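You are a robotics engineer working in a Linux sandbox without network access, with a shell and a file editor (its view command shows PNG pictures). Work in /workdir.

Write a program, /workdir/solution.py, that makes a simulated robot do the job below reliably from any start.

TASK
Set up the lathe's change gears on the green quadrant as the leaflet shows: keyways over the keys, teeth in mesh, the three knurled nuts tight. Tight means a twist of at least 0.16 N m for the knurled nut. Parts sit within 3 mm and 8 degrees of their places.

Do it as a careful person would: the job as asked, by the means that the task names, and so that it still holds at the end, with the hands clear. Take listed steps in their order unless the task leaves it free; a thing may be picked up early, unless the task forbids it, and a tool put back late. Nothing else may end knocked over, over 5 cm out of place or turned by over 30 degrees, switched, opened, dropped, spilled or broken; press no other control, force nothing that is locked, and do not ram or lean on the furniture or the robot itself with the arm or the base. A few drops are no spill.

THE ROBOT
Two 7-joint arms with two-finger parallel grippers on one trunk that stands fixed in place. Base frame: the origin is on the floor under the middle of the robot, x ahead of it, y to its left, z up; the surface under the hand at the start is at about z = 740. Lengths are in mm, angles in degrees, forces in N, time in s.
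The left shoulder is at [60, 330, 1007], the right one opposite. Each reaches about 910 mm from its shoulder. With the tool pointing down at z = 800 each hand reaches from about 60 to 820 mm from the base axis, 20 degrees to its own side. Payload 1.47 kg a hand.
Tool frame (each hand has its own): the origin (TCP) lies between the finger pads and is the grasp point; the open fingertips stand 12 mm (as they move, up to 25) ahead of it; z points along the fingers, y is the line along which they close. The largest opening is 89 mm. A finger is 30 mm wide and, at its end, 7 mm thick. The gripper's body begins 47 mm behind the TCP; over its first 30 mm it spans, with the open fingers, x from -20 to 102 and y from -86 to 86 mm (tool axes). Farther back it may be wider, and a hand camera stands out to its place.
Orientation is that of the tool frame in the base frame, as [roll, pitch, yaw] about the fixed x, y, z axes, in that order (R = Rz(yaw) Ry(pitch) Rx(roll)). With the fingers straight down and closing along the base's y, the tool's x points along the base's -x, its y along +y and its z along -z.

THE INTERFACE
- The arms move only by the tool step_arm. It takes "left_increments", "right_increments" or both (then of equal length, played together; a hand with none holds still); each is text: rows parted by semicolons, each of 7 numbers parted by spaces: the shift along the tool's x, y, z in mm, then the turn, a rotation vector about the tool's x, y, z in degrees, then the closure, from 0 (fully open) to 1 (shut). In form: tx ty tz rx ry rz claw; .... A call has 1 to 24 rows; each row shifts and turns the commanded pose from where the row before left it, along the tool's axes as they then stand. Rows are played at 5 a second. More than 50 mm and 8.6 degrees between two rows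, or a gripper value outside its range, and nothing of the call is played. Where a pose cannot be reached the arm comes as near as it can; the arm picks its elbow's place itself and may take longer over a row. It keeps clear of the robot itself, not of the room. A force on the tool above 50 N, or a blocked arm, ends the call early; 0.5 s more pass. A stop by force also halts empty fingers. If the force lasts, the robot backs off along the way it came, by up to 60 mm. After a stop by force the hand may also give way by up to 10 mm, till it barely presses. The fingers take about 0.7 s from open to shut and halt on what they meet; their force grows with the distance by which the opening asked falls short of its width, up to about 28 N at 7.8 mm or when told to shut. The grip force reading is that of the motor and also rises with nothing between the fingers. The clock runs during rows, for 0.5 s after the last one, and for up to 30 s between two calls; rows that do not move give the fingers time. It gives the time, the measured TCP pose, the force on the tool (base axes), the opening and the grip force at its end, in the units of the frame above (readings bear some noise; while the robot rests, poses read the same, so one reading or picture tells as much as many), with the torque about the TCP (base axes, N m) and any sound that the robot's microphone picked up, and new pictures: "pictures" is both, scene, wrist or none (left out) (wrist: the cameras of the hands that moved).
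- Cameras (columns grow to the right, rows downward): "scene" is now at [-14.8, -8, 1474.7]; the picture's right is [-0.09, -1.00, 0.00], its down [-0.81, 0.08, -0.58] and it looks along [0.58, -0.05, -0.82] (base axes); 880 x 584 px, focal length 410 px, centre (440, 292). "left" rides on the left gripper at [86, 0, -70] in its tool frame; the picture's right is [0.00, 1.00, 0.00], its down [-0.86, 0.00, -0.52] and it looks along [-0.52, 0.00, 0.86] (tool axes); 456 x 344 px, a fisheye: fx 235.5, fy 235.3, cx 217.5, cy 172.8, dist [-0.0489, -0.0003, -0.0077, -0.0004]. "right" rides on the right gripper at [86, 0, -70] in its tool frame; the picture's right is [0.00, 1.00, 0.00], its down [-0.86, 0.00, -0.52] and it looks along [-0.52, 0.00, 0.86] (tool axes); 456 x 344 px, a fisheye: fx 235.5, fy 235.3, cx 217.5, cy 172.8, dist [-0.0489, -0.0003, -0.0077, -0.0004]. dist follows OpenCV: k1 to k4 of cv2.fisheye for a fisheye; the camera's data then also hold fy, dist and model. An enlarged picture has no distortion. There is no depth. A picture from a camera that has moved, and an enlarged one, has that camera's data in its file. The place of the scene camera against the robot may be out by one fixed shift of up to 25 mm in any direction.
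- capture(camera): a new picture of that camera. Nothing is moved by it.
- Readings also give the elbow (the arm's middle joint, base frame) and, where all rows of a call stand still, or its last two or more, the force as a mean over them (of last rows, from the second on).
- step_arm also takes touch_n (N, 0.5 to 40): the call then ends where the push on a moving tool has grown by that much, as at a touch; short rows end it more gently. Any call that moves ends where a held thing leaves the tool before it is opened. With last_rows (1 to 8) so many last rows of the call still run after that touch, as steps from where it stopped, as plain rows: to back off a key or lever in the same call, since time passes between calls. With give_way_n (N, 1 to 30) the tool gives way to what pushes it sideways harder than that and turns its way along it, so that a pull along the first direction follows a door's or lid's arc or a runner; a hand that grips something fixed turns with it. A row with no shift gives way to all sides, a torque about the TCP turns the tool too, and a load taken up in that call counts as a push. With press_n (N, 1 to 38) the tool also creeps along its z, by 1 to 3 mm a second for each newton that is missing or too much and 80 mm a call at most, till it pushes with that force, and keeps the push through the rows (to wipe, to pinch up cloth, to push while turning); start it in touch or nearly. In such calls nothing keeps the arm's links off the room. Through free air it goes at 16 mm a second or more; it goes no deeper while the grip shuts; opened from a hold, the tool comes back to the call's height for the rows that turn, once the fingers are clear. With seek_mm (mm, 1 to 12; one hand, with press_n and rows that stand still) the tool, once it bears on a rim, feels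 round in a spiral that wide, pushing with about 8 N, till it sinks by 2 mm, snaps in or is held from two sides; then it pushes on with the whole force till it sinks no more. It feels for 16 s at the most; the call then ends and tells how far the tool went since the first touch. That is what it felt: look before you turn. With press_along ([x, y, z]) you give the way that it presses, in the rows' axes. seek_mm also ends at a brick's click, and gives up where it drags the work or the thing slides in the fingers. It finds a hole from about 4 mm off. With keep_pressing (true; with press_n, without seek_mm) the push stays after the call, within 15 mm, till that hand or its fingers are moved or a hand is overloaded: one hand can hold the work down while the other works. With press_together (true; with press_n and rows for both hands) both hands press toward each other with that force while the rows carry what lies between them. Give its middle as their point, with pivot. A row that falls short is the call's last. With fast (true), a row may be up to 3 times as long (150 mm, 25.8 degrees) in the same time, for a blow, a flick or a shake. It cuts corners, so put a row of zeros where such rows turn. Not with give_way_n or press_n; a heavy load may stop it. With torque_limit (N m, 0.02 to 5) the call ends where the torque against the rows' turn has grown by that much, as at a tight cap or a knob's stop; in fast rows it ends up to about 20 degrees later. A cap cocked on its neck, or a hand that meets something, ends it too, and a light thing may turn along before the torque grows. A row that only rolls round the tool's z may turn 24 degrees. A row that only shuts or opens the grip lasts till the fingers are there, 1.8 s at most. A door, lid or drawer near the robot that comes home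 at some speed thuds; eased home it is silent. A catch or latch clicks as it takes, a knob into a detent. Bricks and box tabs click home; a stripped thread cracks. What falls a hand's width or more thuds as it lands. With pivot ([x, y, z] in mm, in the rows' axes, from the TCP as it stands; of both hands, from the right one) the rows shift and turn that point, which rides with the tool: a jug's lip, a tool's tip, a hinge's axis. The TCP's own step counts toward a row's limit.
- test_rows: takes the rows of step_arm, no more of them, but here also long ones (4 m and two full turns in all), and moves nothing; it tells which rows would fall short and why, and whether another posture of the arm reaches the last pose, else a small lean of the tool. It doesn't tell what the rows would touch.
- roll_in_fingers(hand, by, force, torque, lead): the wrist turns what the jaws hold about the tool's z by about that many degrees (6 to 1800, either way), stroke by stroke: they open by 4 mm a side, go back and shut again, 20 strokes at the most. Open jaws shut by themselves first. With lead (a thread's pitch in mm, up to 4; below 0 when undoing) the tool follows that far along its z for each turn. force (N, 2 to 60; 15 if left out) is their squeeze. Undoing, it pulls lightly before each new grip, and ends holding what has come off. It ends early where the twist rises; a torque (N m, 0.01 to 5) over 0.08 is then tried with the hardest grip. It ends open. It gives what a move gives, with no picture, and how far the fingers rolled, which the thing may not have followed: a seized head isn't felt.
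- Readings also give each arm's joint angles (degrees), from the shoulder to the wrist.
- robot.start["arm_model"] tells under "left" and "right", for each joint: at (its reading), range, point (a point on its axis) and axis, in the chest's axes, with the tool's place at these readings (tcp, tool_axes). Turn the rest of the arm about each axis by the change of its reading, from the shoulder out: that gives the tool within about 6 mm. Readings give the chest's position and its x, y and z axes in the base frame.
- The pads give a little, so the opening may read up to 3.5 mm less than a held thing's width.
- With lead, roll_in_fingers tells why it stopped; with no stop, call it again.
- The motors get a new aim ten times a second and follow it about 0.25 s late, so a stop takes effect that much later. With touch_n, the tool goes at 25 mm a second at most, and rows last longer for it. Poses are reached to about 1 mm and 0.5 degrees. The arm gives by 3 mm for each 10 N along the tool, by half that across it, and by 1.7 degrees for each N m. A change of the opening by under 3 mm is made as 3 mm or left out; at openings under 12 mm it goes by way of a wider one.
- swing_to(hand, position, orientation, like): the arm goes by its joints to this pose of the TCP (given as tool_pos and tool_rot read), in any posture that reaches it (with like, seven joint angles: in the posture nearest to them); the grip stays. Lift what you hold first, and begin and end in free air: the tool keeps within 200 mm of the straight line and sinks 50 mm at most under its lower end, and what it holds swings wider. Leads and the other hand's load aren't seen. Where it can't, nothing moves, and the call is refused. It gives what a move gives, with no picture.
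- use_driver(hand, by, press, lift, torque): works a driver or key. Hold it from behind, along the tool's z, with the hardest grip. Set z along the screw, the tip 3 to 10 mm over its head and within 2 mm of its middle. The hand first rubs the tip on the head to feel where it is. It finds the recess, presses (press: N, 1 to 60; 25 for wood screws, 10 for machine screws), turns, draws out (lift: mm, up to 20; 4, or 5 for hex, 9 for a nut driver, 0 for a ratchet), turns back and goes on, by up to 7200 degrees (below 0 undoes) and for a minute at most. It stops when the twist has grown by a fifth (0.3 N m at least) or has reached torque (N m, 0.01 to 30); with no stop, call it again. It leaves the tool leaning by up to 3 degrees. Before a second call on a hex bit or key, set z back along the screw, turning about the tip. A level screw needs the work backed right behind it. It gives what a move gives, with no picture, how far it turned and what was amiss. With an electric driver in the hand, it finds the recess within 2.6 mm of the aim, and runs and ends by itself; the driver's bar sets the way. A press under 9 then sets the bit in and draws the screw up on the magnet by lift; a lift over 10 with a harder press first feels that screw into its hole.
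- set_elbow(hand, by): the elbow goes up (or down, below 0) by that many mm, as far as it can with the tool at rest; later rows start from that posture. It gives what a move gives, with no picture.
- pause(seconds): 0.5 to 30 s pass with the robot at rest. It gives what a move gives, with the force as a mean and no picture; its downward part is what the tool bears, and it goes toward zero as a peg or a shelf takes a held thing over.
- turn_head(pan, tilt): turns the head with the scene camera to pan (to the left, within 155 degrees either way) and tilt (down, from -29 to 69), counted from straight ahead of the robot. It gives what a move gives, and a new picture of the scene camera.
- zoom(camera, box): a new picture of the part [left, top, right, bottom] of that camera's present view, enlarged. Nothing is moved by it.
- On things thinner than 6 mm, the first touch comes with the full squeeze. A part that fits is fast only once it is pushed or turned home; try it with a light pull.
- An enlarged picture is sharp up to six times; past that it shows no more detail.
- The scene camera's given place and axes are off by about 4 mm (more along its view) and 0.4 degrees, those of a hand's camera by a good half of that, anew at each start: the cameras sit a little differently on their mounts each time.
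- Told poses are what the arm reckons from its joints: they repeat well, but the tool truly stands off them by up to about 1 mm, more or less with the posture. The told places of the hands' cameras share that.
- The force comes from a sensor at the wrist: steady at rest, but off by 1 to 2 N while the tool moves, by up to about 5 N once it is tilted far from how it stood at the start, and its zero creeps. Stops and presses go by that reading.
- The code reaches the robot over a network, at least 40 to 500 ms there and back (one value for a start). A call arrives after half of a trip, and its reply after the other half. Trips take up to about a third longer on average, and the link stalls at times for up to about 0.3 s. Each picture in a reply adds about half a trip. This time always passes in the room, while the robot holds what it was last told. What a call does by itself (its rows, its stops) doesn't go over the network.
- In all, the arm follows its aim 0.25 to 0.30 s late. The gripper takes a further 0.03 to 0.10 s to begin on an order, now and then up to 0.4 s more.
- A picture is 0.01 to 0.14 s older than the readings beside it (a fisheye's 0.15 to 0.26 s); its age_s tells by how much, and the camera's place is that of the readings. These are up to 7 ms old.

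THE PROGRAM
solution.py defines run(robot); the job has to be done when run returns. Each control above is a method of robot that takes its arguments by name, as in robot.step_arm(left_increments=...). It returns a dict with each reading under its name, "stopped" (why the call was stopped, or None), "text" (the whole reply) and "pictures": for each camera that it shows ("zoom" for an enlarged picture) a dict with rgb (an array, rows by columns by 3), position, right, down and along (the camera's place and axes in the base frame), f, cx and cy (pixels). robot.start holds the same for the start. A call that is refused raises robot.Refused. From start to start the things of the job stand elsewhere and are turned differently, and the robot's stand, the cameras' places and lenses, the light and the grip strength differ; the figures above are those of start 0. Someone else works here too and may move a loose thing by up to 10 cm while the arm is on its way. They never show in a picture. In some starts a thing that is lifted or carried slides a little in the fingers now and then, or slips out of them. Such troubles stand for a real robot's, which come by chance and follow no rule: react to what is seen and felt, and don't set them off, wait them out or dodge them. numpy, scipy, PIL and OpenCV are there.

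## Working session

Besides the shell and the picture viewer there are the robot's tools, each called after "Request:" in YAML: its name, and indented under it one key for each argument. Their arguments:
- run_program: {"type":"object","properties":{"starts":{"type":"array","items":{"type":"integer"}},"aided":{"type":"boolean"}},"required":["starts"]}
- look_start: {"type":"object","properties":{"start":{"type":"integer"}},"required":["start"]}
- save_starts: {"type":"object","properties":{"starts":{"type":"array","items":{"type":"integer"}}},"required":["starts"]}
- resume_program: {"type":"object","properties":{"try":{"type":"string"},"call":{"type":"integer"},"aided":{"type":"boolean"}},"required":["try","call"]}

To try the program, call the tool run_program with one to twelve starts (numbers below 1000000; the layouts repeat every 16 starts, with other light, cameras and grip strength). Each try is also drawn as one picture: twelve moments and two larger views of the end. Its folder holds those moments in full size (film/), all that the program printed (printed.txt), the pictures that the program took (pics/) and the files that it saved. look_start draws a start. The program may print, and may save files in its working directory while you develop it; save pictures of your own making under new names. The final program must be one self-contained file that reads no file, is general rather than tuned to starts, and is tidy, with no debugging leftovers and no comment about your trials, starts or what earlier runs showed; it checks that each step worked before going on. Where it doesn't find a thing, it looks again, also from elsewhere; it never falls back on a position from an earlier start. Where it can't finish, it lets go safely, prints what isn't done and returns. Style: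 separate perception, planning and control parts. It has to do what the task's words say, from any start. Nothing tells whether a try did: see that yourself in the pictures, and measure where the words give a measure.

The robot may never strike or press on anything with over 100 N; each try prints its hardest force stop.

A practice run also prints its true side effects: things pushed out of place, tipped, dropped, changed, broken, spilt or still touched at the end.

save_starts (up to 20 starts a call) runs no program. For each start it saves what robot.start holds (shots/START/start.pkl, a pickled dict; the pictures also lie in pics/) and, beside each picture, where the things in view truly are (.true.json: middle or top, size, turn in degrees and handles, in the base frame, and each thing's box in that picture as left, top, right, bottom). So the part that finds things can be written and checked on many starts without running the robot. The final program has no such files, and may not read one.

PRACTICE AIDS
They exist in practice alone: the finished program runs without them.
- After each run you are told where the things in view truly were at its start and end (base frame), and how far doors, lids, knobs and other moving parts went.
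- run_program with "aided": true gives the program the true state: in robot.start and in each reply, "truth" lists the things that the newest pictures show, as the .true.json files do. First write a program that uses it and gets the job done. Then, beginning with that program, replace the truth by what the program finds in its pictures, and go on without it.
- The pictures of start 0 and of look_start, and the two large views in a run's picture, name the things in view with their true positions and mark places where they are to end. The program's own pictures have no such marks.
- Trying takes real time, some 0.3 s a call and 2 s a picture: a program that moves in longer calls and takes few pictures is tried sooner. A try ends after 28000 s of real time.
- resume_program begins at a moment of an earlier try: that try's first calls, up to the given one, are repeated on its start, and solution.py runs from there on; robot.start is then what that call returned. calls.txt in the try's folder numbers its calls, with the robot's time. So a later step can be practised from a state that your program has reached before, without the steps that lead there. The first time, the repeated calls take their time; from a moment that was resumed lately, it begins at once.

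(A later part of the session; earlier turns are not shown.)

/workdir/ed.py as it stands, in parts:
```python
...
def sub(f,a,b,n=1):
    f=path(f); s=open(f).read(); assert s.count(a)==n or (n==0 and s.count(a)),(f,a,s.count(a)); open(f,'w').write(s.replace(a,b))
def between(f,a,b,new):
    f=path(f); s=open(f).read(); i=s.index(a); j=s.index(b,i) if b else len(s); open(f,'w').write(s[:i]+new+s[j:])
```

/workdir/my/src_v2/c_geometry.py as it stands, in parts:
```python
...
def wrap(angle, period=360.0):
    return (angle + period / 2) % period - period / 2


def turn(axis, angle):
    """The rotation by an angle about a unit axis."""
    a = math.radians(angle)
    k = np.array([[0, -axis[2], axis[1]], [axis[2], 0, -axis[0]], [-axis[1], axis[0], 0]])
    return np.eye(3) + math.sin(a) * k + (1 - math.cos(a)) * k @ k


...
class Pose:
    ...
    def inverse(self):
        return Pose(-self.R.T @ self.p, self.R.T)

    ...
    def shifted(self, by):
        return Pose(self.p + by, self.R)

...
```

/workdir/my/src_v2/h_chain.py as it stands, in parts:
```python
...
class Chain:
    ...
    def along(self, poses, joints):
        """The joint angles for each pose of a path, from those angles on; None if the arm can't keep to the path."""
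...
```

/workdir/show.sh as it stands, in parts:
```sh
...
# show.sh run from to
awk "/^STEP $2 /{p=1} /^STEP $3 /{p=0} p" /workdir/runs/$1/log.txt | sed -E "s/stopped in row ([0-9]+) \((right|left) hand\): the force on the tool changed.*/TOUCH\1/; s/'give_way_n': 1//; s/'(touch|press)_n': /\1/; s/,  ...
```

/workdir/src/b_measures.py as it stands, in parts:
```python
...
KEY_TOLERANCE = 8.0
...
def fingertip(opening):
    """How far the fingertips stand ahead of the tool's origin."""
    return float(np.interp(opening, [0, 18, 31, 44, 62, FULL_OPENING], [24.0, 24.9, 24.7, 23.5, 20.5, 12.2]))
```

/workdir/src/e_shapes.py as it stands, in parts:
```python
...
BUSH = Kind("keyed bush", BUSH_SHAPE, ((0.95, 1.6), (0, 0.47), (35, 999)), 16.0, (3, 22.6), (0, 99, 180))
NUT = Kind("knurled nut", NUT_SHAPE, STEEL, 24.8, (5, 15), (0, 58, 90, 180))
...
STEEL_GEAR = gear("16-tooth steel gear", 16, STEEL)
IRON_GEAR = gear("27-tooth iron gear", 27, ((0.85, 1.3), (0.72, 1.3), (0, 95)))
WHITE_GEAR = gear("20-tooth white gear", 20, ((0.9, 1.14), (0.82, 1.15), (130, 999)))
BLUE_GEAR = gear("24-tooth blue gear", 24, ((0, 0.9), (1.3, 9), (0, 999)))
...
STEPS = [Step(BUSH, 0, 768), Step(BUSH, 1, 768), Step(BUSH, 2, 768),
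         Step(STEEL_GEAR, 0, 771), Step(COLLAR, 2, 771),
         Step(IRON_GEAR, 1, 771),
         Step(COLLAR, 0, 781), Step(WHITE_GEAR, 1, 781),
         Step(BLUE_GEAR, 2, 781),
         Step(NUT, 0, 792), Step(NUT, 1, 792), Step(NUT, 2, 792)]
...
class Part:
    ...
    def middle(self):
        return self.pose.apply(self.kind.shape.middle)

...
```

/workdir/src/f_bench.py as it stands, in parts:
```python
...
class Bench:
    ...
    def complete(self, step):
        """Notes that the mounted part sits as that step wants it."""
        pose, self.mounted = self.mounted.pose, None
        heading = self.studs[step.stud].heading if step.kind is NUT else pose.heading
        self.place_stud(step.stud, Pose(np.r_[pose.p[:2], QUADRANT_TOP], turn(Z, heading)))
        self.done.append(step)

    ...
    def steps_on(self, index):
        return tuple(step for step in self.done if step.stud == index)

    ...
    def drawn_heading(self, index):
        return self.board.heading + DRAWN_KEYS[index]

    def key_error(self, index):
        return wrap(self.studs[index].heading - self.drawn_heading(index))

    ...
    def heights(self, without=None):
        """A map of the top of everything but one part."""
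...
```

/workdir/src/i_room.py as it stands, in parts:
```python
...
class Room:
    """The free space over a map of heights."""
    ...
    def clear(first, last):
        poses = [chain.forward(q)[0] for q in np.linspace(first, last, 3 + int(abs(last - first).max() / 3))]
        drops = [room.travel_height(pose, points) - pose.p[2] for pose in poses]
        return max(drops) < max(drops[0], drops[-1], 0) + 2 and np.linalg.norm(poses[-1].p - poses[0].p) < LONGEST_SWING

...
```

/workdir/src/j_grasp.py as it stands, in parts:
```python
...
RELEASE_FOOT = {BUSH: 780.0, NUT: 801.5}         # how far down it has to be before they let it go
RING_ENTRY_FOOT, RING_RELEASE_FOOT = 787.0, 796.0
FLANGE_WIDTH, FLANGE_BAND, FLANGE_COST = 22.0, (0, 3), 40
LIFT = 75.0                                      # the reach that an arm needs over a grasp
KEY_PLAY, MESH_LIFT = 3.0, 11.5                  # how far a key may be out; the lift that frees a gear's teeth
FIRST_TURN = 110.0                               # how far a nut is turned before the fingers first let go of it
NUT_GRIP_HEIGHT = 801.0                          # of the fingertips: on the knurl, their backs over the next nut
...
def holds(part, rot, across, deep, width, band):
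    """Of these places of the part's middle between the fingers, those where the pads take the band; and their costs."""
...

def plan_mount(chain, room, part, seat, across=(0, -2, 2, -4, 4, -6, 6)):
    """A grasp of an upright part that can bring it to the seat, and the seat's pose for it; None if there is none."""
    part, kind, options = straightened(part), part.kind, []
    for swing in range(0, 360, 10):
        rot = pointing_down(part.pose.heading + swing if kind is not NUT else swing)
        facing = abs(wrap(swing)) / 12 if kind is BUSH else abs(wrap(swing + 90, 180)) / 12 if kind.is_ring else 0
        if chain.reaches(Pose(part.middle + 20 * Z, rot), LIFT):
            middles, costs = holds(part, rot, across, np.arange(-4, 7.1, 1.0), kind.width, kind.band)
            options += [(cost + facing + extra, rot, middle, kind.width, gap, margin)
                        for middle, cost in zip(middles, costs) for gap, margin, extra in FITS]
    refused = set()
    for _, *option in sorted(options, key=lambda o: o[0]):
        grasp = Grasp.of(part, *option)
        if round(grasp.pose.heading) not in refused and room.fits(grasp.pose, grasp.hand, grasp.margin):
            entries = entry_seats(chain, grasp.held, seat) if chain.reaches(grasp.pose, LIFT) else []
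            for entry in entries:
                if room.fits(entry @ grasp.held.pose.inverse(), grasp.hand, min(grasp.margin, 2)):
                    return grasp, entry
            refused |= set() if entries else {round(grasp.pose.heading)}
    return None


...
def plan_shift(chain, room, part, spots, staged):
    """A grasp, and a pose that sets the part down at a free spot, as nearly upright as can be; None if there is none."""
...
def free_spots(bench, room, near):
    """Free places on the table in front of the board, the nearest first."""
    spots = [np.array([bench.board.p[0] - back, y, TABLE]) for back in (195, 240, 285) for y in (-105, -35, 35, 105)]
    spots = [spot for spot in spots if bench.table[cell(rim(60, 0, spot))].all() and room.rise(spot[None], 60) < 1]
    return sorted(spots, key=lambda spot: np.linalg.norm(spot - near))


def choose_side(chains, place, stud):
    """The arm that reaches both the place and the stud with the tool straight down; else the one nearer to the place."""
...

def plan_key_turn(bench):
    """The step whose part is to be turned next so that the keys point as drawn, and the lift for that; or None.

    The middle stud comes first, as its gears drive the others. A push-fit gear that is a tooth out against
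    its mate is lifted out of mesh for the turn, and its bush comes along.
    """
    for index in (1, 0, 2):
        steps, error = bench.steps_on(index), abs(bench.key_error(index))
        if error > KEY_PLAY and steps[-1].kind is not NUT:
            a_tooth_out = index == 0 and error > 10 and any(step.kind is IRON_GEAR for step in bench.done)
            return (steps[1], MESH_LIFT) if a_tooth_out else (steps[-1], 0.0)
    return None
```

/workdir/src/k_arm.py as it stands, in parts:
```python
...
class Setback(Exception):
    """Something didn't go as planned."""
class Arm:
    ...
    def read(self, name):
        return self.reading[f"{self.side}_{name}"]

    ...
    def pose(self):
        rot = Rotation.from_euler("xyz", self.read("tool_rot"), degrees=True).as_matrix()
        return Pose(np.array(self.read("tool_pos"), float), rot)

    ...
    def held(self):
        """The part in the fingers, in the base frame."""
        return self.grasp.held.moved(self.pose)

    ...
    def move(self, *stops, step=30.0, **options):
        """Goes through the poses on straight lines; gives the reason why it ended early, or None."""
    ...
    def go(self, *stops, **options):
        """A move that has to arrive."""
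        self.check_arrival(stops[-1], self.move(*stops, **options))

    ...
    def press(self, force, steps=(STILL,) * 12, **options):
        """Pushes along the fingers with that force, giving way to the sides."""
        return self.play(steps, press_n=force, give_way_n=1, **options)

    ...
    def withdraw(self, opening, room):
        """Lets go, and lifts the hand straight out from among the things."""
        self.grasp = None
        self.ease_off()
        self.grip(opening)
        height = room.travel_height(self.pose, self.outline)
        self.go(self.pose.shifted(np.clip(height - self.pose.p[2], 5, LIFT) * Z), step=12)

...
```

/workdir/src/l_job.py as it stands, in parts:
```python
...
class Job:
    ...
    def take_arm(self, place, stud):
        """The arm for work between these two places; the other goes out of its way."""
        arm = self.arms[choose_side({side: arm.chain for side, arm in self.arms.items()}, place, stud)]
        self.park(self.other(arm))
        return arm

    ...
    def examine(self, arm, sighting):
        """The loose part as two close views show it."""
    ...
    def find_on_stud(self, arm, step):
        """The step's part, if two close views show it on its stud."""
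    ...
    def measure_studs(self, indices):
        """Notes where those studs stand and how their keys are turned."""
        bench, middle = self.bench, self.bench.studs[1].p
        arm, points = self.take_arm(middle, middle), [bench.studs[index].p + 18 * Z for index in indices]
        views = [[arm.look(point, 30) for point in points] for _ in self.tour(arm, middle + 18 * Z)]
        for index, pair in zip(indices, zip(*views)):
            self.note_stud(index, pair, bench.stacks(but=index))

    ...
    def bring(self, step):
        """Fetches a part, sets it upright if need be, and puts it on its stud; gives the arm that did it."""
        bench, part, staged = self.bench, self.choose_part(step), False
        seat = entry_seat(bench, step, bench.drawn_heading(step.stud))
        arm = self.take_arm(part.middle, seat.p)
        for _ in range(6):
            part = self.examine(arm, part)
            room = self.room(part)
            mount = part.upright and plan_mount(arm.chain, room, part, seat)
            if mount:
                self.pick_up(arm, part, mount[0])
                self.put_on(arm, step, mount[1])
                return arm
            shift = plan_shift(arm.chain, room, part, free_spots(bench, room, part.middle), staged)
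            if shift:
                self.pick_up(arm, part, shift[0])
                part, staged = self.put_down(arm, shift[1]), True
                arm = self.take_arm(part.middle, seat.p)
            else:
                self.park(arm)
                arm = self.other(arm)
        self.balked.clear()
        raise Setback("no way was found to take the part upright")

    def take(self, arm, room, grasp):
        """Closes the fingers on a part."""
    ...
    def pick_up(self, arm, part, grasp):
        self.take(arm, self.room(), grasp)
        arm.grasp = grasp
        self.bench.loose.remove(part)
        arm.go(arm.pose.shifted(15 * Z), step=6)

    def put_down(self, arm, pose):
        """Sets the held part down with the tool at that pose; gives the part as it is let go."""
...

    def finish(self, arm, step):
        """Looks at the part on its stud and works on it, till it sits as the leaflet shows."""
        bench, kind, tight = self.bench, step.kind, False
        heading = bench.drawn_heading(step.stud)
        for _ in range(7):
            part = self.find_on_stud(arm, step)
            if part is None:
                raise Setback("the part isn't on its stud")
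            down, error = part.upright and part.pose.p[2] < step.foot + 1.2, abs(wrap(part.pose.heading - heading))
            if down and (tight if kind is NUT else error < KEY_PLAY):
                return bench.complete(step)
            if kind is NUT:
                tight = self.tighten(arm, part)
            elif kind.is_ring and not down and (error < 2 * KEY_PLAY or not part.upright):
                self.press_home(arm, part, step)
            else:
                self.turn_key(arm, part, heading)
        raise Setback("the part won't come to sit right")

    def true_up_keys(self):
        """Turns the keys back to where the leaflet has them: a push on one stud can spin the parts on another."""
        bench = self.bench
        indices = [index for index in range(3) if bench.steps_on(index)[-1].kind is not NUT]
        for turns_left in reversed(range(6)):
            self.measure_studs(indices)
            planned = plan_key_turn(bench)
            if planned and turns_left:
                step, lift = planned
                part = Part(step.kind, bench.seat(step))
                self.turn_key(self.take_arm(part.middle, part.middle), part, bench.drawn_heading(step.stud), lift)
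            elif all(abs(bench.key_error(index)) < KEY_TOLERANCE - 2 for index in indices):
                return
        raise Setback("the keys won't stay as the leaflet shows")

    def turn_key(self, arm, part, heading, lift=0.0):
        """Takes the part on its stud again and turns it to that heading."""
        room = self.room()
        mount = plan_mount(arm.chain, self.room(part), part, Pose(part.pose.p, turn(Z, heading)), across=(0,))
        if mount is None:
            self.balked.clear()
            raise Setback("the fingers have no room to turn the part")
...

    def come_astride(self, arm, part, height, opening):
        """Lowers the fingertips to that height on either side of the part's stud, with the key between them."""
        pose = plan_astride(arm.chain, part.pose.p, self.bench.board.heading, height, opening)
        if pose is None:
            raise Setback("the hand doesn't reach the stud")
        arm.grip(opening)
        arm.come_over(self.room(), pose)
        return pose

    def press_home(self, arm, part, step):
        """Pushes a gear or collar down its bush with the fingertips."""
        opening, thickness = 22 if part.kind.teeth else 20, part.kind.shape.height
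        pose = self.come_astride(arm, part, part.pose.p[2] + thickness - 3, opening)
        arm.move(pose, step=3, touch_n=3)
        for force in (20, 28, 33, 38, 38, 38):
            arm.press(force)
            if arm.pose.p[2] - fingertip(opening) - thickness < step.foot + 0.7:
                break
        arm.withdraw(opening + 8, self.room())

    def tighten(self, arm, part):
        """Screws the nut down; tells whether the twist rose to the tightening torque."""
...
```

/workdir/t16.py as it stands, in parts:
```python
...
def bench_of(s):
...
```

```bash
cd /workdir && awk '/STEP 5/,0' runs/025_start45/log.txt | grep -v " sw " | head -60 | cut -c1-250
```

```text
STEP 5 27-tooth iron gear on stud 2 call 443
  stack 1.1s f057_stack [640.   22.9 768. ] h180.4 t0.0 d [ 0.1 -0.2 -0. ] q0.59  TRUE d[-0.  -0.1 -0. ] h180 t0
  stack 0.9s f058_stack [640.  -20.4 768. ] h179.7 t0.0 d [-0.1 -0.1 -0. ] q0.61  TRUE d[ 0.  -0.4 -0. ] h179 t0
  stack 1.1s f059_stack [640.1 -64.4 768. ] h190.2 t0.0 d [-0.   0.4 -0. ] q0.57  TRUE d[ 0.1  0.6 -0. ] h189 t0
    #457 894 r 1r [ 430.5 -370.4 1060.4] h70.0 t0.1 F [1.0, -0.4, -0.6] Mz 0.0 w 88.3 el -196 j7 -98   
  inspect 11.2s 27-tooth iron gear [704.9 185.4 766. ] f060_insp [704.5 184.9 760.7] h179.9 t0.4 q0.44 TRUE d[-0.5 -0.1 -0.3] h180 t0
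  plan_mount 0.1s ('[704.5 184.9 780.9] h269.9 t0.0', array([ 0. ,  0. , 15.2]), 4.5, 4)
    #465 920 l 1r [766.5 211.7 846.3] h139.8 t0.1 F [-0.2, 0.1, -0.7] Mz 0.0 w 66.9 el 268 j7 143   
    #468 929 l 7r{'touch_n': 5.0} [704.3 184.8 780.3] h270.0 t0.1 F [-0.3, -0.6, -0.1] Mz 0.01 w 66.9 el 224 j7 -89   
    #469 930 l 1r [704.3 184.8 780.4] h269.6 t0.1 F [-0.6, -0.5, -0.1] Mz 0.0 w 58.0 el 224 j7 -89   
    #470 932 l 5r [704.3 185.  795.8] h269.6 t0.1 F [-0.4, -0.4, -2.2] Mz 0.0 w 58.0 el 226 j7 -89   
    #471 934 l 3r [704.6 185.  808.1] h269.6 t0.1 F [0.0, -0.3, -1.6] Mz -0.01 w 58.0 el 227 j7 -88   
  held 0.1s f061_held [ 0.4  0.4 -0.3] [-0.3 -0.2 -0. ] q0.61
  stack 0.4s f062_stack [638.7 -20.1 768. ] h179.8 t0.0 d [-1.3 -0.1 -0. ] q0.69  TRUE d[-1.3 -0.1 -0. ] h179 t0
    #476 940 l 6r [638.4 -19.8 824. ] h269.7 t0.1 F [-0.3, -0.3, -1.9] Mz 0.0 w 58.0 el 151 j7 -71   
    #477 942 l 9r{'touch_n': 3} [639.4 -19.1 811.7] h269.8 t0.1 F [0.1, 0.0, -0.6] Mz 0.0 w 58.0 el 150 j7 -71   stopped in row 7 (left hand): the force on the tool changed by as much as was asked; the commanded pose now li
    #478 946 l 12r{'press_n': 7, 'give_way_n': 1} [639.3 -19.1 811.7] h269.7 t0.3 F [-0.4, -0.5, 4.8] Mz -0.01 w 58.0 el 150 j7 -71   
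    #479 949 l 12r{'press_n': 1, 'give_way_n': 1} [639.1 -18.8 811.7] h269.8 t0.1 F [-0.4, 0.0, -0.6] Mz 0.0 w 58.0 el 151 j7 -71   
    #480 950 l 1r [638.9 -18.9 810.8] h269.8 t0.4 F [-0.4, -0.4, -0.5] Mz 0.0 w 67.3 el 151 j7 -71   
    #481 952 l 4r [639.2 -19.1 830.2] h269.8 t0.4 F [-0.1, -0.5, -0.8] Mz -0.01 w 67.3 el 154 j7 -70   
  WATCH keyed bush stud 1 180 -> 203 z780 #484
  WATCH small steel gear stud 1 181 -> 205 z776 #484
  on_stud 1.4s f063_on [638.1 -21.  790.6] h179.7 t0.9 q0.65 TRUE d[-0.9 -0.1  0.6] h180 t1
    #488 963 l 1r [638.3 -79.9 870.2] h180.1 t0.1 F [-0.4, 0.4, -0.4] Mz 0.0 w 21.7 el 151 j7 -151   
    #491 968 l 7r{'touch_n': 3} [638.2 -20.6 825.7] h180.1 t0.1 F [-0.7, -0.2, 0.3] Mz 0.0 w 21.7 el 162 j7 -158   stopped in row 6 (left hand): the force on the tool changed by as much as was asked; the commanded pose now li
    #492 971 l 12r{'press_n': 20, 'give_way_n': 1} [638.8 -20.1 820.3] h180.0 t0.3 F [-1.5, 0.7, 20.5] Mz 0.01 w 22.4 el 162 j7 -158   
    #493 974 l 12r{'press_n': 28, 'give_way_n': 1} [638.6 -19.8 816.3] h180.0 t0.9 F [0.3, 0.0, 26.5] Mz 0.0 w 22.4 el 162 j7 -158   
    #494 978 l 12r{'press_n': 33, 'give_way_n': 1} [638.8 -19.9 806.1] h180.0 t0.8 F [1.1, 0.3, 31.6] Mz -0.02 w 22.8 el 161 j7 -158   
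    #495 981 l 12r{'press_n': 1, 'give_way_n': 1} [633.8 -17.4 806.1] h180.0 t0.1 F [0.2, -0.3, 0.9] Mz -0.01 w 21.7 el 162 j7 -157   
    #496 982 l 1r [633.7 -17.4 806. ] h180.0 t0.2 F [0.3, -0.2, -0.2] Mz -0.01 w 29.6 el 162 j7 -157   
    #497 984 l 5r [634.2 -17.6 834.7] h180.0 t0.2 F [-0.1, -0.2, 0.0] Mz 0.0 w 29.6 el 167 j7 -157   
  on_stud 1.4s f064_on [638.3 -20.4 771.4] h179.7 t0.9 q0.39 TRUE d[-0.7 -0.3  0.4] h180 t0
STEP 6 collar on stud 1 call 503
    #508 1000 l 1r [ 430.6  370.2 1059.9] h289.9 t0.1 F [-0.3, -0.3, -0.2] Mz -0.01 w 88.7 el 193 j7 -99   
  stack 1.2s f065_stack [640.1  23.2 768. ] h204.5 t0.0 d [ 1.9  0.4 -0. ] q0.47  TRUE d[ 0.1  0.2 -0. ] h203 t0
  stack 1.4s f066_stack [639.9 -20.  768. ] h179.5 t0.0 d [-0.3 -0.  -0. ] q0.42  TRUE d[ 0.9  0.  -0. ] h179 t0
  stack 1.3s f067_stack [640.2 -64.1 768. ] h189.2 t0.0 d [ 0.3  0.2 -0. ] q0.46  TRUE d[ 0.2  0.9 -0. ] h189 t0
  plan_mount 0.3s None
SETBACK the fingers have no room to turn the part < persist g do do true_up_keys turn_key
  survey 2.1s board [665.  -20.3 754. ] h180.2 t0.0 knurled n [ 530 -182  747] t1 s0.66 | knurled n [ 580 -302  747] t1 s0.64 | collar [728  15 766] t3 s0.61 | 20-tooth  [710  95 766] t3 s0.42 | knurled n [ 780 -104  752] t56 s0.40 | 24-tooth  [ 706 
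  inspect 3.7s collar [640.   23.4 792. ] f068_insp None
  on_stud 4.3s f069_on None
  inspect 3.5s collar [640.   23.4 792. ] f070_insp None
  on_stud 4.1s f071_on None
STEP 6 collar on stud 1 call 542
  stack 1.2s f072_stack [640.   23.1 767.9] h204.3 t0.0 d [ 0.1 -0.3 -0. ] q0.51  TRUE d[ 0.   0.1 -0.1] h203 t0
  stack 1.3s f073_stack [639.9 -20.4 767.9] h179.5 t0.0 d [-0.3 -0.2 -0. ] q0.47  TRUE d[ 0.9 -0.4 -0.1] h179 t0
  stack 1.2s f074_stack [640.2 -64.4 767.9] h189.5 t0.0 d [ 0.1  0.2 -0. ] q0.52  TRUE d[ 0.2  0.6 -0.1] h189 t0
  plan_mount 0.3s None
SETBACK the fingers have no room to turn the part < g do_again do do true_up_keys turn_key
  survey 1.9s board [665.  -20.3 754. ] h180.2 t0.0 knurled n [ 530 -182  747] t1 s0.68 | knurled n [ 580 -302  747] t2 s0.62 | collar [728  15 766] t3 s0.61 | knurled n [326 526 752] t84 s0.42 | 20-tooth  [710  95 766] t3 s0.42 | knurled n [ 781 -10
  inspect 3.3s collar [639.9  23.1 792. ] f075_insp None
  on_stud 3.9s f076_on None
  inspect 3.4s collar [639.9  23.1 792. ] f077_insp None
  on_stud 4.0s f078_on None
STEP 6 collar on stud 1 call 579
  stack 1.1s f079_stack [640.1  22.8 767.9] h204.3 t0.0 d [ 0.1 -0.3 -0. ] q0.57  TRUE d[ 0.1 -0.2 -0.1] h203 t0
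  stack 1.2s f080_stack [639.9 -20.5 767.9] h179.7 t0.0 d [-0.3 -0.1 -0. ] q0.57  TRUE d[ 0.9 -0.5 -0.1] h179 t0
  stack 1.1s f081_stack [640.2 -64.6 767.8] h190.2 t0.0 d [ 0.1  0.1 -0. ] q0.57  TRUE d[ 0.2  0.4 -0.2] h189 t0
  plan_mount 0.3s None
```

```bash
cd /workdir && awk '/STEP 5/,/STEP 6/' runs/025_start38/log.txt | grep -v " sw " | tail -n +8 | head -64 | cut -c1-210
```

```text
    #285 475 l 1r [662.  118.6 846. ] h160.0 t0.1 F [0.1, 0.8, 0.6] Mz -0.01 w 66.8 el 194 j7 166   
    #288 484 l 7r{'touch_n': 5.0} [653.5 183.9 781.2] h269.9 t0.1 F [0.1, 0.7, 0.4] Mz -0.01 w 66.8 el 205 j7 -92   
    #289 486 l 1r [654.  184.1 781.5] h269.5 t0.1 F [-0.2, 0.6, 0.6] Mz 0.0 w 58.0 el 205 j7 -93   
    #290 487 l 5r [653.3 184.1 796.4] h269.5 t0.2 F [0.1, 0.4, -1.2] Mz -0.01 w 58.0 el 208 j7 -92   
    #291 489 l 3r [653.5 184.4 808.1] h269.5 t0.2 F [0.2, 0.5, -1.0] Mz -0.01 w 58.0 el 210 j7 -92   
    #293 492 l 1r [589.6  25.7 834.9] h270.4 t0.4 F [0.2, 0.8, 0.4] Mz -0.01 w 67.2 el 167 j7 -73   
SETBACK the part slipped out of the fingers < put_on sight travel come_over swing call
    #297 498 l 1r [ 429.6  370.3 1060.4] h290.0 t0.1 F [0.3, 0.5, 0.3] Mz -0.01 w 88.8 el 192 j7 -99   
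  WATCH keyed bush stud 1 180 -> 173 z780 #298
  WATCH small steel gear stud 1 180 -> 173 z776 #298
  survey 2.2s board [614.7 -20.9 754. ] h180.2 t0.0 knurled n [ 498 -105  747] t2 s0.72 | knurled n [ 484 -220  747] t1 s0.63 | collar [677  14 766] t3 s0.58 | knurled n [ 695 -291  747] t0 s0.56 | 20-tooth  [6
  inspect 4.2s 27-tooth iron gear [589.7 -20.2 792. ] f044_insp None
  on_stud 5.2s f045_on None
  inspect 4.2s 27-tooth iron gear [589.7 -20.2 792. ] f046_insp None
  on_stud 5.5s f047_on None
STEP 5 27-tooth iron gear on stud 2 call 317
  stack 0.8s f048_stack [589.8  22.9 768. ] h173.0 t0.0 d [ 0.3 -0.1 -0. ] q0.55  TRUE d[-0.2 -0.1 -0. ] h173 t0
  stack 0.7s f049_stack [590.2 -20.  767.9] h179.9 t0.0 d [ 0.2  0.3 -0. ] q0.53  TRUE d[ 0.2 -0.  -0.1] h180 t0
  stack 0.8s f050_stack [589.9 -64.6 768. ] h186.4 t0.0 d [-0.5 -0.2  0. ] q0.50  TRUE d[ 0.9  0.4 -0. ] h187 t0
  plan_mount 0.2s None
SETBACK the fingers have no room to turn the part < g do_again do do true_up_keys turn_key
  survey 2.0s board [614.7 -20.9 754. ] h180.2 t0.0 knurled n [ 498 -106  747] t1 s0.72 | knurled n [ 484 -220  747] t1 s0.63 | collar [677  14 766] t3 s0.58 | knurled n [ 695 -291  747] t0 s0.56 | 20-tooth  [6
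  inspect 4.7s 27-tooth iron gear [589.7 -20.3 792. ] f051_insp None
  on_stud 5.8s f052_on None
  inspect 4.5s 27-tooth iron gear [589.7 -20.3 792. ] f053_insp None
  on_stud 5.7s f054_on None
STEP 5 27-tooth iron gear on stud 2 call 351
  stack 1.0s f055_stack [589.7  22.8 767.9] h173.0 t0.0 d [ 0.1 -0.1 -0. ] q0.56  TRUE d[-0.3 -0.2 -0.1] h173 t0
  stack 0.9s f056_stack [590.  -20.2 767.9] h180.3 t0.0 d [ 0.2  0.2 -0. ] q0.57  TRUE d[ 0.  -0.2 -0.1] h180 t0
  stack 1.1s f057_stack [589.7 -64.7 767.9] h187.6 t0.0 d [-0.4 -0.2  0. ] q0.56  TRUE d[ 0.7  0.3 -0.1] h187 t0
  plan_mount 0.2s ('[589.5  22.8 794.2] h243.0 t0.0', array([ 0. ,  0. , 18.2]), 2.5, 1)
    #366 594 l 1r [ 430.1  370.  1060.5] h290.0 t0.1 F [0.1, 0.6, 0.3] Mz -0.01 w 41.2 el 192 j7 -99   
    #370 601 l 10r{'touch_n': 5.0} [589.   23.2 794.9] h242.7 t0.1 F [0.2, 0.4, 0.6] Mz 0.01 w 41.2 el 159 j7 -102   
    #371 602 l 1r [589.2  23.1 794.8] h242.7 t0.1 F [0.0, 0.6, 0.9] Mz 0.01 w 36.0 el 159 j7 -102   
    #372 604 l 3r{'torque_limit': 0.3} [589.5  23.1 794.7] h250.3 t0.2 F [0.3, 0.8, 2.9] Mz 0.01 w 36.0 el 157 j7 -95   
    #373 607 l 12r{'press_n': 6, 'give_way_n': 1} [589.5  23.1 794.7] h250.2 t0.3 F [0.5, 1.0, 5.6] Mz 0.02 w 36.0 el 157 j7 -95   
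    #374 610 l 12r{'press_n': 1, 'give_way_n': 1} [589.1  23.2 794.7] h250.2 t0.1 F [0.7, 0.5, 0.8] Mz 0.01 w 36.0 el 157 j7 -95   
    #375 611 l 1r [589.1  23.3 794.7] h250.2 t0.1 F [0.3, 0.4, 0.5] Mz 0.01 w 40.8 el 157 j7 -95   
    #376 612 l 4r [589.6  22.4 814.1] h250.2 t0.1 F [0.2, 0.4, 0.2] Mz 0.0 w 40.8 el 162 j7 -94   
    #377 614 l 4r [590.1  22.9 832.5] h250.2 t0.1 F [0.1, 0.4, 0.5] Mz 0.0 w 40.8 el 166 j7 -93   
    #381 620 l 1r [ 429.9  370.  1060.4] h289.9 t0.3 F [0.2, 0.4, 0.3] Mz 0.0 w 88.8 el 193 j7 -99   
  WATCH keyed bush stud 1 173 -> 180 z780 #385
  WATCH small steel gear stud 1 173 -> 181 z776 #385
  stack 1.0s f058_stack [589.4  23.1 767.9] h180.4 t0.0 d [-0.1  0.3  0. ] q0.56  TRUE d[ 0.4  0.1 -0.1] h180 t0
  stack 0.9s f059_stack [590.1 -20.2 767.9] h180.2 t0.0 d [ 0.5 -0.1 -0. ] q0.63  TRUE d[ 0.1 -0.2 -0.1] h180 t0
  stack 1.1s f060_stack [589.7 -64.6 767.9] h187.0 t0.0 d [-0.5 -0.1  0. ] q0.57  TRUE d[ 0.7  0.4 -0.1] h187 t0
  inspect 10.9s 27-tooth iron gear [623.2  62.  773. ] f061_insp [617.7  61.5 765.1] h190.5 t22.6 q0.38 TRUE d[-1.4 -0.9 -0.3] h191 t23
  plan_shift 0.5s ('[625.5  63.7 785.8] h15.6 t21.0', array([ 0. ,  0. , 17.2]), 58, 4.5, 4, '[419.7  35.  762.8] h15.6 t0.0', 'tilt 2')
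    #404 662 l 1r [671.7  16.2 852.9] h199.8 t0.1 F [0.0, 0.6, 0.2] Mz 0.0 w 66.8 el 168 j7 -144   
    #407 669 l 9r{'touch_n': 5.0} [625.4  62.9 785.6] h15.5 t21.3 F [-0.4, 0.4, 0.3] Mz 0.04 w 66.8 el 197 j7 25   
    #408 671 l 1r [625.5  63.1 785.9] h15.9 t21.2 F [-0.5, 0.6, 0.3] Mz 0.04 w 58.0 el 197 j7 25   
    #409 673 l 5r [626.  63. 800.] h15.9 t21.2 F [-0.4, 0.3, -1.3] Mz 0.02 w 58.0 el 199 j7 26   
    #410 674 l 5r [625.1  63.4 835.6] h15.8 t21.2 F [-0.3, 0.5, -1.1] Mz 0.04 w 58.0 el 203 j7 27   
    #414 683 l 15r{'touch_n': 3} [419.5  35.1 763. ] h15.5 t0.2 F [0.2, 0.4, -0.9] Mz 0.01 w 58.0 el 153 j7 28   
    #415 684 l 1r [419.5  35.1 763.1] h15.5 t0.4 F [0.2, 0.3, 0.5] Mz 0.01 w 78.4 el 154 j7 27   
    #416 686 l 6r [420.3  35.4 802.8] h15.6 t0.0 F [0.0, 0.4, 0.3] Mz 0.0 w 78.4 el 177 j7 33   
    #420 692 l 1r [ 430.2  370.  1059.9] h290.2 t0.2 F [0.1, 0.3, 0.3] Mz 0.0 w 88.8 el 192 j7 -99   
  inspect 2.0s 27-tooth iron gear [419.5  35.2 745.8] f062_insp [421.4  35.3 740.3] h190.0 t0.4 q0.46 TRUE d[ 0.4 -0.6  0.3] h190 t0
  plan_mount 0.1s ('[421.4  35.4 763.5] h280.0 t0.0', array([ 0. ,  0. , 18.2]), 4.5, 4)
    #428 705 r 1r [449.3  94.4 825.8] h179.9 t0.1 F [0.3, 0.0, 0.3] Mz -0.01 w 67.6 el -133 j7 -150   
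    #431 715 r 11r{'touch_n': 5.0} [421.   35.2 763.4] h279.9 t0.1 F [0.2, 0.1, 0.5] Mz -0.01 w 67.6 el -134 j7 101   
    #432 717 r 1r [421.   35.2 763.5] h279.9 t0.1 F [0.3, 0.1, 0.5] Mz -0.01 w 58.0 el -134 j7 101   
    #433 718 r 5r [421.8  35.4 778.5] h279.9 t0.1 F [0.2, 0.1, -1.2] Mz -0.01 w 58.0 el -141 j7 103   
    #434 720 r 5r [421.4  35.1 810.1] h279.9 t0.1 F [0.4, 0.1, -1.2] Mz -0.01 w 58.0 el -156 j7 105   
```

```bash
cd /workdir && for s in 33 43; do grep -B7 -A9 "passed its limit" runs/025_start$s/log.txt | grep -v " sw " | cut -c1-190; echo; done; for s in 32 33 34 35 38 41 42 43 45 46; do echo -n "$s: "; grep -E "press_n': (20|28|33|38)" runs/025_start$s/log.txt | sed -E "s/.*press_n': ([0-9]+).*\} \[ *[-0-9.]+ +[-0-9.]+ +([0-9.]+) *\].*/\1:\2/" | tr '\n' ' '; echo; done
```

```text
  on_stud 1.1s f029_on [539.2 -76.5 787.7] h180.6 t0.7 q0.71 TRUE d[-0.8  0.4 -0.3] h181 t0
    #169 289 r 1r [ 546.9 -143.5  870.6] h159.9 t0.2 F [0.3, 0.6, -0.1] Mz -0.02 w 22.3 el -205 j7 -155   
    #172 294 r 7r{'touch_n': 3} [539.5 -76.8 823.1] h165.0 t0.1 F [0.2, 0.1, 0.8] Mz -0.02 w 22.3 el -180 j7 -154   stopped in row 6 (right hand): the force on the tool changed by as much as
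    #173 297 r 12r{'press_n': 20, 'give_way_n': 1} [540.8 -75.6 819.2] h165.1 t0.3 F [0.6, 1.0, 19.1] Mz -0.02 w 16.7 el -179 j7 -154   
    #174 301 r 12r{'press_n': 28, 'give_way_n': 1} [540.  -77.3 813.6] h164.9 t0.2 F [-0.8, -1.5, 26.8] Mz 0.01 w 20.9 el -179 j7 -155   
    #175 304 r 12r{'press_n': 33, 'give_way_n': 1} [539.5 -79.3 812.1] h165.0 t0.3 F [0.0, -2.6, 32.8] Mz 0.05 w 23.2 el -180 j7 -155   
    #176 307 r 12r{'press_n': 38, 'give_way_n': 1} [538.8 -78.4 806.5] h165.1 t1.0 F [0.5, 1.7, 1.8] Mz -0.03 w 22.0 el -182 j7 -155   stopped in row 11 (right hand): the force on the tool p
    #177 308 r 1r [539.  -79.2 806.2] h165.1 t1.0 F [0.4, 1.4, 1.8] Mz -0.02 w 30.1 el -182 j7 -156   
    #178 311 r 5r [539.2 -77.9 831.8] h165.1 t1.0 F [0.4, 0.3, -0.1] Mz -0.02 w 30.1 el -191 j7 -154   
    #179 312 r 3r [539.6 -78.1 833.9] h165.1 t1.0 F [0.3, 0.4, -0.2] Mz -0.03 w 30.1 el -192 j7 -153   
  on_stud 1.0s f030_on [539.  -77.  770.8] h180.4 t2.8 q0.72 TRUE d[ 0.   0.2 -1.2] h181 t3
STEP 4 collar on stud 3 call 185

  on_stud 0.8s f029_on [590.6 -77.5 789.6] h179.8 t0.4 q0.72 TRUE d[ 0.6 -0.5 -0.4] h180 t0
    #169 277 r 1r [639.7 -31.2 870.1] h160.0 t0.1 F [0.1, 0.0, 0.3] Mz 0.01 w 22.0 el -171 j7 -145   
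    #172 281 r 7r{'touch_n': 3} [591.1 -77.3 825.4] h165.2 t0.1 F [0.3, -0.3, 0.9] Mz 0.0 w 22.0 el -181 j7 -155   stopped in row 6 (right hand): the force on the tool changed by as much as 
    #173 284 r 12r{'press_n': 20, 'give_way_n': 1} [591.4 -76.8 821.3] h165.2 t0.5 F [-0.2, -0.2, 20.2] Mz 0.01 w 22.4 el -181 j7 -155   
    #174 287 r 12r{'press_n': 28, 'give_way_n': 1} [591.3 -78.1 815. ] h165.2 t0.7 F [-1.8, -2.0, 27.2] Mz -0.01 w 21.3 el -181 j7 -155   
    #175 291 r 12r{'press_n': 33, 'give_way_n': 1} [591.2 -78.9 812.5] h164.8 t1.7 F [6.2, 1.0, 24.5] Mz -0.01 w 29.6 el -184 j7 -156   
    #176 292 r 12r{'press_n': 38, 'give_way_n': 1} [591.  -79.  813.1] h164.8 t1.8 F [-5.5, -4.5, 11.0] Mz 0.0 w 25.1 el -185 j7 -156   stopped in row 1 (right hand): the force on the tool p
    #177 295 r 12r{'press_n': 38, 'give_way_n': 1} [591.3 -80.8 812. ] h165.0 t5.5 F [0.4, -3.0, 36.6] Mz 0.07 w 25.8 el -195 j7 -159   
    #178 298 r 12r{'press_n': 38, 'give_way_n': 1} [590.8 -83.2 811. ] h165.2 t9.3 F [0.1, -6.0, 36.7] Mz -0.01 w 26.2 el -204 j7 -163   
    #179 301 r 12r{'press_n': 1, 'give_way_n': 1} [585.4 -82.8 814.6] h165.2 t8.7 F [0.4, 0.8, 2.1] Mz 0.02 w 22.8 el -207 j7 -162   
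    #180 302 r 1r [585.4 -83.1 814.2] h165.2 t8.7 F [0.2, 0.9, 1.8] Mz 0.02 w 30.0 el -207 j7 -162   
    #181 303 r 4r [585.5 -83.7 836.4] h165.2 t8.7 F [0.3, 0.0, 0.2] Mz 0.01 w 29.6 el -213 j7 -160   
  on_stud 0.9s f030_on [590.3 -77.8 778.7] h179.3 t1.3 q0.69 TRUE d[ 0.4 -0.7  0.7] h179 t2
    #188 310 r 1r [639.7 -30.8 869.7] h160.0 t0.0 F [0.0, -0.4, 0.2] Mz 0.0 w 21.7 el -168 j7 -145   

32: 20:818.3 28:805.7 20:820.7 28:814.2 33:805.7 20:818.7 28:805.6 
33: 20:819.2 28:813.6 33:812.1 38:806.5 20:820.8 28:817.2 33:805.1 20:806.1 
34: 20:820.7 28:811.8 33:805.8 20:820.8 28:814.8 33:805.8 20:817.1 28:805.6 
35: 20:805.7 20:813.7 28:805.4 20:819.9 28:814.3 33:813.6 38:813.2 38:813.2 38:813.1 20:813.3 28:810.6 33:805.9 
38: 20:819.7 28:810.5 33:805.4 20:812.6 28:805.5 20:812.1 28:805.8 
41: 20:805.2 20:819.3 28:809.7 33:805.2 20:820.1 28:810.8 33:806.3 
42: 20:815.2 28:805.8 20:810.4 28:805.3 20:819.3 28:806.3 20:826.4 28:825.4 33:821.8 38:815.3 
43: 20:821.3 28:815. 33:812.5 38:813.1 38:812. 38:811. 20:813.8 28:808.7 33:806.4 20:809.5 28:806. 20:817.9 28:805. 
45: 20:819.6 28:806.4 20:820.5 28:807.5 33:806.6 38:806.6 38:806.6 38:806.6 20:820.3 28:816.3 33:806.1 
46: 20:821.1 28:815.1 33:814.3 38:813.5 38:811.9 38:810.7 20:813.2 28:808. 33:806. 20:820.7 28:815.3 33:805.6 20:814.6 28:814.1 33:813.9 38:812.3 38:812.2 38:812. 20:808. 28:806.5 
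```

```bash
cd /workdir && mkdir -p my/src_v3 && cp src/*.py my/src_v3/ && cat ed.py && cat > e1.py <<'EOF'
from ed import *
# planning: turns on a stud
between('j_grasp.py','def plan_key_turn(bench):','NOPE_END','') if 0 else None
s=open('src/j_grasp.py').read()
i=s.index('def plan_key_turn(bench):')
s=s[:i]+'''def plan_turn(chain, room, part, heading):
    """A grasp of a part on its stud and the tool's pose that turns it to the heading, or whole teeth short of it."""
    whole = wrap(heading - part.pose.heading)
    for swing in np.arange(whole, 0, -math.copysign(360 / (part.kind.teeth or 12), whole)):
        seat = Pose(part.pose.p, turn(Z, part.pose.heading + swing))
        mount = (abs(swing) < LONGEST_GEAR_TURN or not part.kind.teeth) and plan_mount(chain, room, part, seat)
        if mount:
            return mount[0], mount[1] @ mount[0].held.pose.inverse()
    return None


def choose_key_turn(bench, indices):
    """The step whose part is to be turned next so that those keys point as drawn, and the lift for that; or None.

    The middle stud comes first, as its gears drive the others. A gear that is a tooth out against its mate
    is lifted out of mesh for the turn.
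    """
    for index in sorted(indices, key=lambda index: index != 1):
        steps, error = bench.steps_on(index), abs(bench.key_error(index))
        driven = [step for step in steps if step.kind in MATES and any(s.kind is MATES[step.kind] for s in bench.done)]
        if error > KEY_PLAY:
            return (driven[0], MESH_LIFT) if driven and error > 10 else (steps[-1], 0.0)
    return None


def in_the_way(bench, places, but=None):
    """The loose part that lies nearest to one of the places, if it is near enough to hinder the fingers there."""
    def gap(part):
        return min(np.linalg.norm((part.middle - place)[:2]) for place in places) - part.kind.shape.radius

    return min((part for part in bench.loose if part is not but and gap(part) < 45), key=gap, default=None)
'''
open('src/j_grasp.py','w').write(s)
sub('j_grasp.py','def plan_mount(chain, room, part, seat, across=(0, -2, 2, -4, 4, -6, 6)):','def plan_mount(chain, room, part, seat):')
sub('j_grasp.py','holds(part, rot, across, np.arange(-4, 7.1, 1.0), kind.width, kind.band)','holds(part, rot, range(-6, 7, 2), range(-4, 8), kind.width, kind.band)')
sub('j_grasp.py','''FIRST_TURN = 110.0 ''','''MATES = {STEEL_GEAR: IRON_GEAR, BLUE_GEAR: WHITE_GEAR}
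LONGEST_GEAR_TURN = 50.0                         # in one grasp, so that the fingers stay clear of the next stud
FIRST_TURN = 110.0 ''')
EOF
python3 e1.py; cat src/e_shapes.py | sed -n 60,129p
```

```text
import os
def path(f): return f if f in ('hooks.py',) else '/workdir/src/'+os.path.basename(f)
def sub(f,a,b,n=1):
    f=path(f); s=open(f).read(); assert s.count(a)==n or (n==0 and s.count(a)),(f,a,s.count(a)); open(f,'w').write(s.replace(a,b))
def between(f,a,b,new):
    f=path(f); s=open(f).read(); i=s.index(a); j=s.index(b,i) if b else len(s); open(f,'w').write(s[:i]+new+s[j:])
        return self.band == RING_BAND

    def coloured(self, rgb):
        red, green, blue = np.moveaxis(rgb + 1.0, -1, 0)
        tests = [(low < v) & (v < high) for v, (low, high) in zip((red / green, blue / green, green), self.colour)]
        return np.all(tests, 0)


def gear(name, teeth, colour):
    return Kind(name, gear_shape(teeth), colour, 2 * teeth + 4, RING_BAND, (0,), teeth)


RING_BAND = (0.5, 9.5)
STEEL = ((0.9, 1.14), (0.82, 1.15), (70, 999))
BUSH = Kind("keyed bush", BUSH_SHAPE, ((0.95, 1.6), (0, 0.47), (35, 999)), 16.0, (3, 22.6), (0, 99, 180))
NUT = Kind("knurled nut", NUT_SHAPE, STEEL, 24.8, (5, 15), (0, 58, 90, 180))
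COLLAR = Kind("collar", COLLAR_SHAPE, ((2.2, 999), (0, 9), (0, 999)), 25.0, RING_BAND, (0, 90))
STEEL_GEAR = gear("16-tooth steel gear", 16, STEEL)
IRON_GEAR = gear("27-tooth iron gear", 27, ((0.85, 1.3), (0.72, 1.3), (0, 95)))
WHITE_GEAR = gear("20-tooth white gear", 20, ((0.9, 1.14), (0.82, 1.15), (130, 999)))
BLUE_GEAR = gear("24-tooth blue gear", 24, ((0, 0.9), (1.3, 9), (0, 999)))


@dataclass(frozen=True)
class Step:
    kind: Kind
    stud: int    # counted from the SPINDLE end
    foot: float  # the height of the part's foot there

    def __str__(self):
        return f"{self.kind.name} on stud {self.stud + 1}"


STEPS = [Step(BUSH, 0, 768), Step(BUSH, 1, 768), Step(BUSH, 2, 768),
         Step(STEEL_GEAR, 0, 771), Step(COLLAR, 2, 771),
         Step(IRON_GEAR, 1, 771),
         Step(COLLAR, 0, 781), Step(WHITE_GEAR, 1, 781),
         Step(BLUE_GEAR, 2, 781),
         Step(NUT, 0, 792), Step(NUT, 1, 792), Step(NUT, 2, 792)]


@lru_cache(None)
def stack_shape(steps):
    """A stud with the parts of those steps on it."""
    return Shape.stacked([(STUD_SHAPE, 0)] + [(step.kind.shape, step.foot - QUADRANT_TOP) for step in steps])


@dataclass(eq=False)
class Part:
    kind: Kind
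    pose: Pose
    score: float = 1.0  # how sure it is that the part is there
    doubt: float = 0.0  # how far it may be from its pose

    @property
    def middle(self):
        return self.pose.apply(self.kind.shape.middle)

    @property
    def upright(self):
        return self.pose.tilt < 6

    def moved(self, by):
        return Part(self.kind, by @ self.pose, self.score, self.doubt)

    def outline(self):
        """For each of the part's solids, points on the rims of its two ends."""
        shape = self.kind.shape
        return [self.pose.apply(np.r_[rim(radius + self.doubt, bottom), rim(radius + self.doubt, top)])
                for radius, _, bottom, top in ([(shape.radius, 0, 0, shape.height)] if self.kind.teeth else shape.solids)]
```

```bash
cd /workdir && cat > e2.py <<'EOF'
from ed import *
sub('j_grasp.py','''MATES = {STEEL_GEAR: IRON_GEAR, BLUE_GEAR: WHITE_GEAR}
''','')
between('j_grasp.py','    The middle stud comes first, as its gears drive','def in_the_way','''    The middle stud comes first, as its gears drive the others. A push-fit gear that is a tooth out against
    its mate is lifted out of mesh for the turn, and its bush comes along.
    """
    for index in sorted(indices, key=lambda index: index != 1):
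        steps, error = bench.steps_on(index), abs(bench.key_error(index))
        if error > KEY_PLAY:
            a_tooth_out = index == 0 and error > 10 and any(step.kind is IRON_GEAR for step in bench.done)
            return (steps[1], MESH_LIFT) if a_tooth_out else (steps[-1], 0.0)
    return None


''')
sub('j_grasp.py','''RING_ENTRY_FOOT, RING_RELEASE_FOOT = 787.0, 796.0
''','''PERCH_FOOT = {BUSH: 770.0, NUT: 798.0}           # over this, neither a push fit nor the thread holds a part
RING_ENTRY_FOOT, RING_RELEASE_FOOT, RING_PERCH_FOOT = 787.0, 796.0, 789.0
''')
sub('l_job.py','''        self.balked.clear()
        raise Setback("no way was found to take the part upright")
''','''        self.make_room([part.middle, seat.p], but=part)
        raise Setback("no way was found to take the part upright")

    def make_room(self, places, but=None):
        """Moves a loose part away from where the fingers found no room."""
        self.balked.clear()
        part = in_the_way(self.bench, places, but)
        if part:
            arm = self.take_arm(part.middle, part.middle)
            self.move_away(arm, self.examine(arm, part))

    def move_away(self, arm, part):
        room = self.room(part)
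        shift = plan_shift(arm.chain, room, part, free_spots(self.bench, room, part.middle), staged=False)
        if shift:
            self.pick_up(arm, part, shift[0])
            self.put_down(arm, shift[1])
''')
between('l_job.py','    def finish(self, arm, step):','    def come_astride','''    def finish(self, arm, step):
        """Looks at the part on its stud and works on it, till it sits as the leaflet shows."""
        bench, kind, tight = self.bench, step.kind, False
        heading, stud = bench.drawn_heading(step.stud), bench.studs[step.stud].p
        for tries in range(7):
            part = self.find_on_stud(arm, step)
            if part is None:
                raise Setback("the part isn't on its stud")
            foot, error = part.pose.p[2], abs(wrap(part.pose.heading - heading))
            down = part.upright and foot < step.foot + 1.2
            if down and (tight if kind is NUT else error < KEY_PLAY):
                return bench.complete(step)
            if tries > 2 and foot > PERCH_FOOT.get(kind, RING_PERCH_FOOT):
                bench.mounted, bench.loose = None, bench.loose + [part]
                self.move_away(arm, part)
                break
            if kind is NUT:
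                tight = self.tighten(arm, part)
            elif kind.is_ring and not down and (error < 2 * KEY_PLAY or not part.upright):
                if tries and kind.teeth and foot > step.foot + 9:  # it may be resting on its mate's teeth
                    self.true_up_keys(but=step.stud)
                    arm = self.take_arm(stud, stud)
                self.press_home(arm, part, step)
            else:
                self.turn_key(arm, part, heading)
        raise Setback("the part won't come to sit right")

    def true_up_keys(self, but=None):
        """Turns the keys back to where the leaflet has them: a push on one stud can spin the parts on another."""
        bench = self.bench
        indices = [index for index in range(3) if index != but and bench.steps_on(index)[-1].kind is not NUT]
        for turns_left in reversed(range(6)):
            self.measure_studs(indices)
            chosen = choose_key_turn(bench, indices)
            if chosen and turns_left:
                step, lift = chosen
                part = Part(step.kind, bench.seat(step))
                self.turn_key(self.take_arm(part.middle, part.middle), part, bench.drawn_heading(step.stud), lift)
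            elif all(abs(bench.key_error(index)) < KEY_TOLERANCE - 2 for index in indices):
                return
        raise Setback("the keys won't stay as the leaflet shows")

    def turn_key(self, arm, part, heading, lift=0.0):
        """Takes the part on its stud again and turns it toward that heading."""
        room, planned = self.room(), plan_turn(arm.chain, self.room(part), part, heading)
        if planned is None:
            self.make_room([part.middle])
            raise Setback("the fingers have no room to turn the part")
        grasp, goal = planned
        pivot = grasp.held.middle.tolist()
        self.take(arm, room, grasp)
        try:
            if lift:
                arm.go(arm.pose.shifted(lift * Z), goal.shifted(lift * Z), step=4)
                arm.move(goal, step=3, touch_n=3)
            else:
                arm.move(goal, torque_limit=0.3)
            arm.press(6)
            if lift and arm.pose.p[2] > goal.p[2] + 3:  # tooth on tooth: rock it in
                arm.press(6, [(0, 0, 0, 0, 0, way) for way in [1] * 6 + [-1] * 12 + [1] * 6], pivot=pivot)
        finally:
            arm.withdraw(grasp.opening, room)

''')
sub('l_job.py','''            arm.press(force)
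            if arm.pose.p[2] - fingertip(opening) - thickness < step.foot + 0.7:
                break
''','''            gone_astray = arm.press(force) or arm.pose.tilt < 177
            if gone_astray or arm.pose.p[2] - fingertip(opening) - thickness < step.foot + 0.7:
                break
''')
EOF
python3 e2.py && ./build.sh && grep -h "press_n': \(20\|28\|33\|38\)" runs/025_*/log.txt | grep -c stopped; grep -h "press_n': \(20\|28\|33\|38\)" runs/025_*/log.txt | grep -oE " t[0-9.]+ F" | sort | uniq -c | sort -k2 | tail -12
cat > t27.py <<'EOF'
exec(open('t16.py').read().split("if __name__")[0])
for s in (13,1,8,14,12):
    B,C=bench_of(s)
    for n in (3,4,5,6,7,8,9):
        B.done=list(STEPS[:n]); B.loose=[p for p in B.loose if p.kind is NUT]; out=[]
        for idx in range(3):
            for e in (6,-6,23,-23,45,-100,170):
                for k in range(3): B.studs[k]=Pose(B.studs[k].p,turn(Z,B.drawn_heading(k)+(e if k==idx else 0)))
                st,lift=choose_key_turn(B,range(3)); part=Part(st.kind,B.seat(st)); h=choose_side(C,part.middle,part.middle)
                r=plan_turn(C[h],Room(B.heights(part)),part,B.drawn_heading(idx))
                if not r: out.append('NONE s%d e%d'%(idx+1,e))
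                elif abs(wrap(r[1].heading-r[0].pose.heading+e))>1 and abs(e)<50: out.append('s%d e%d part%.0f'%(idx+1,e,wrap(r[1].heading-r[0].pose.heading)))
        if out: print(s,n,*out,sep=' | ',flush=True)
EOF
timeout 560 python3 t27.py
```

```text
2133 solution.py
4
      1  t1.5 F
      1  t1.7 F
      1  t1.8 F
      1  t2.5 F
      1  t2.7 F
      1  t3.0 F
      1  t3.5 F
      1  t4.2 F
      1  t4.3 F
      1  t5.5 F
      1  t8.5 F
      1  t9.3 F
13 | 6 | s1 e45 part-22
13 | 7 | s1 e45 part-22
13 | 8 | s1 e45 part-22
13 | 9 | s1 e45 part-22
1 | 6 | s1 e45 part-22
1 | 7 | s1 e45 part-22
1 | 8 | s1 e45 part-22
1 | 9 | s1 e45 part-22
8 | 6 | s1 e45 part-22
8 | 7 | s1 e45 part-22
8 | 8 | s1 e45 part-22
8 | 9 | s1 e45 part-22
14 | 6 | s1 e45 part-22
14 | 7 | s1 e45 part-22
14 | 8 | s1 e45 part-22
14 | 9 | s1 e45 part-22
12 | 6 | s1 e45 part-22
12 | 7 | s1 e45 part-22
12 | 8 | s1 e45 part-22
12 | 9 | s1 e45 part-22
```

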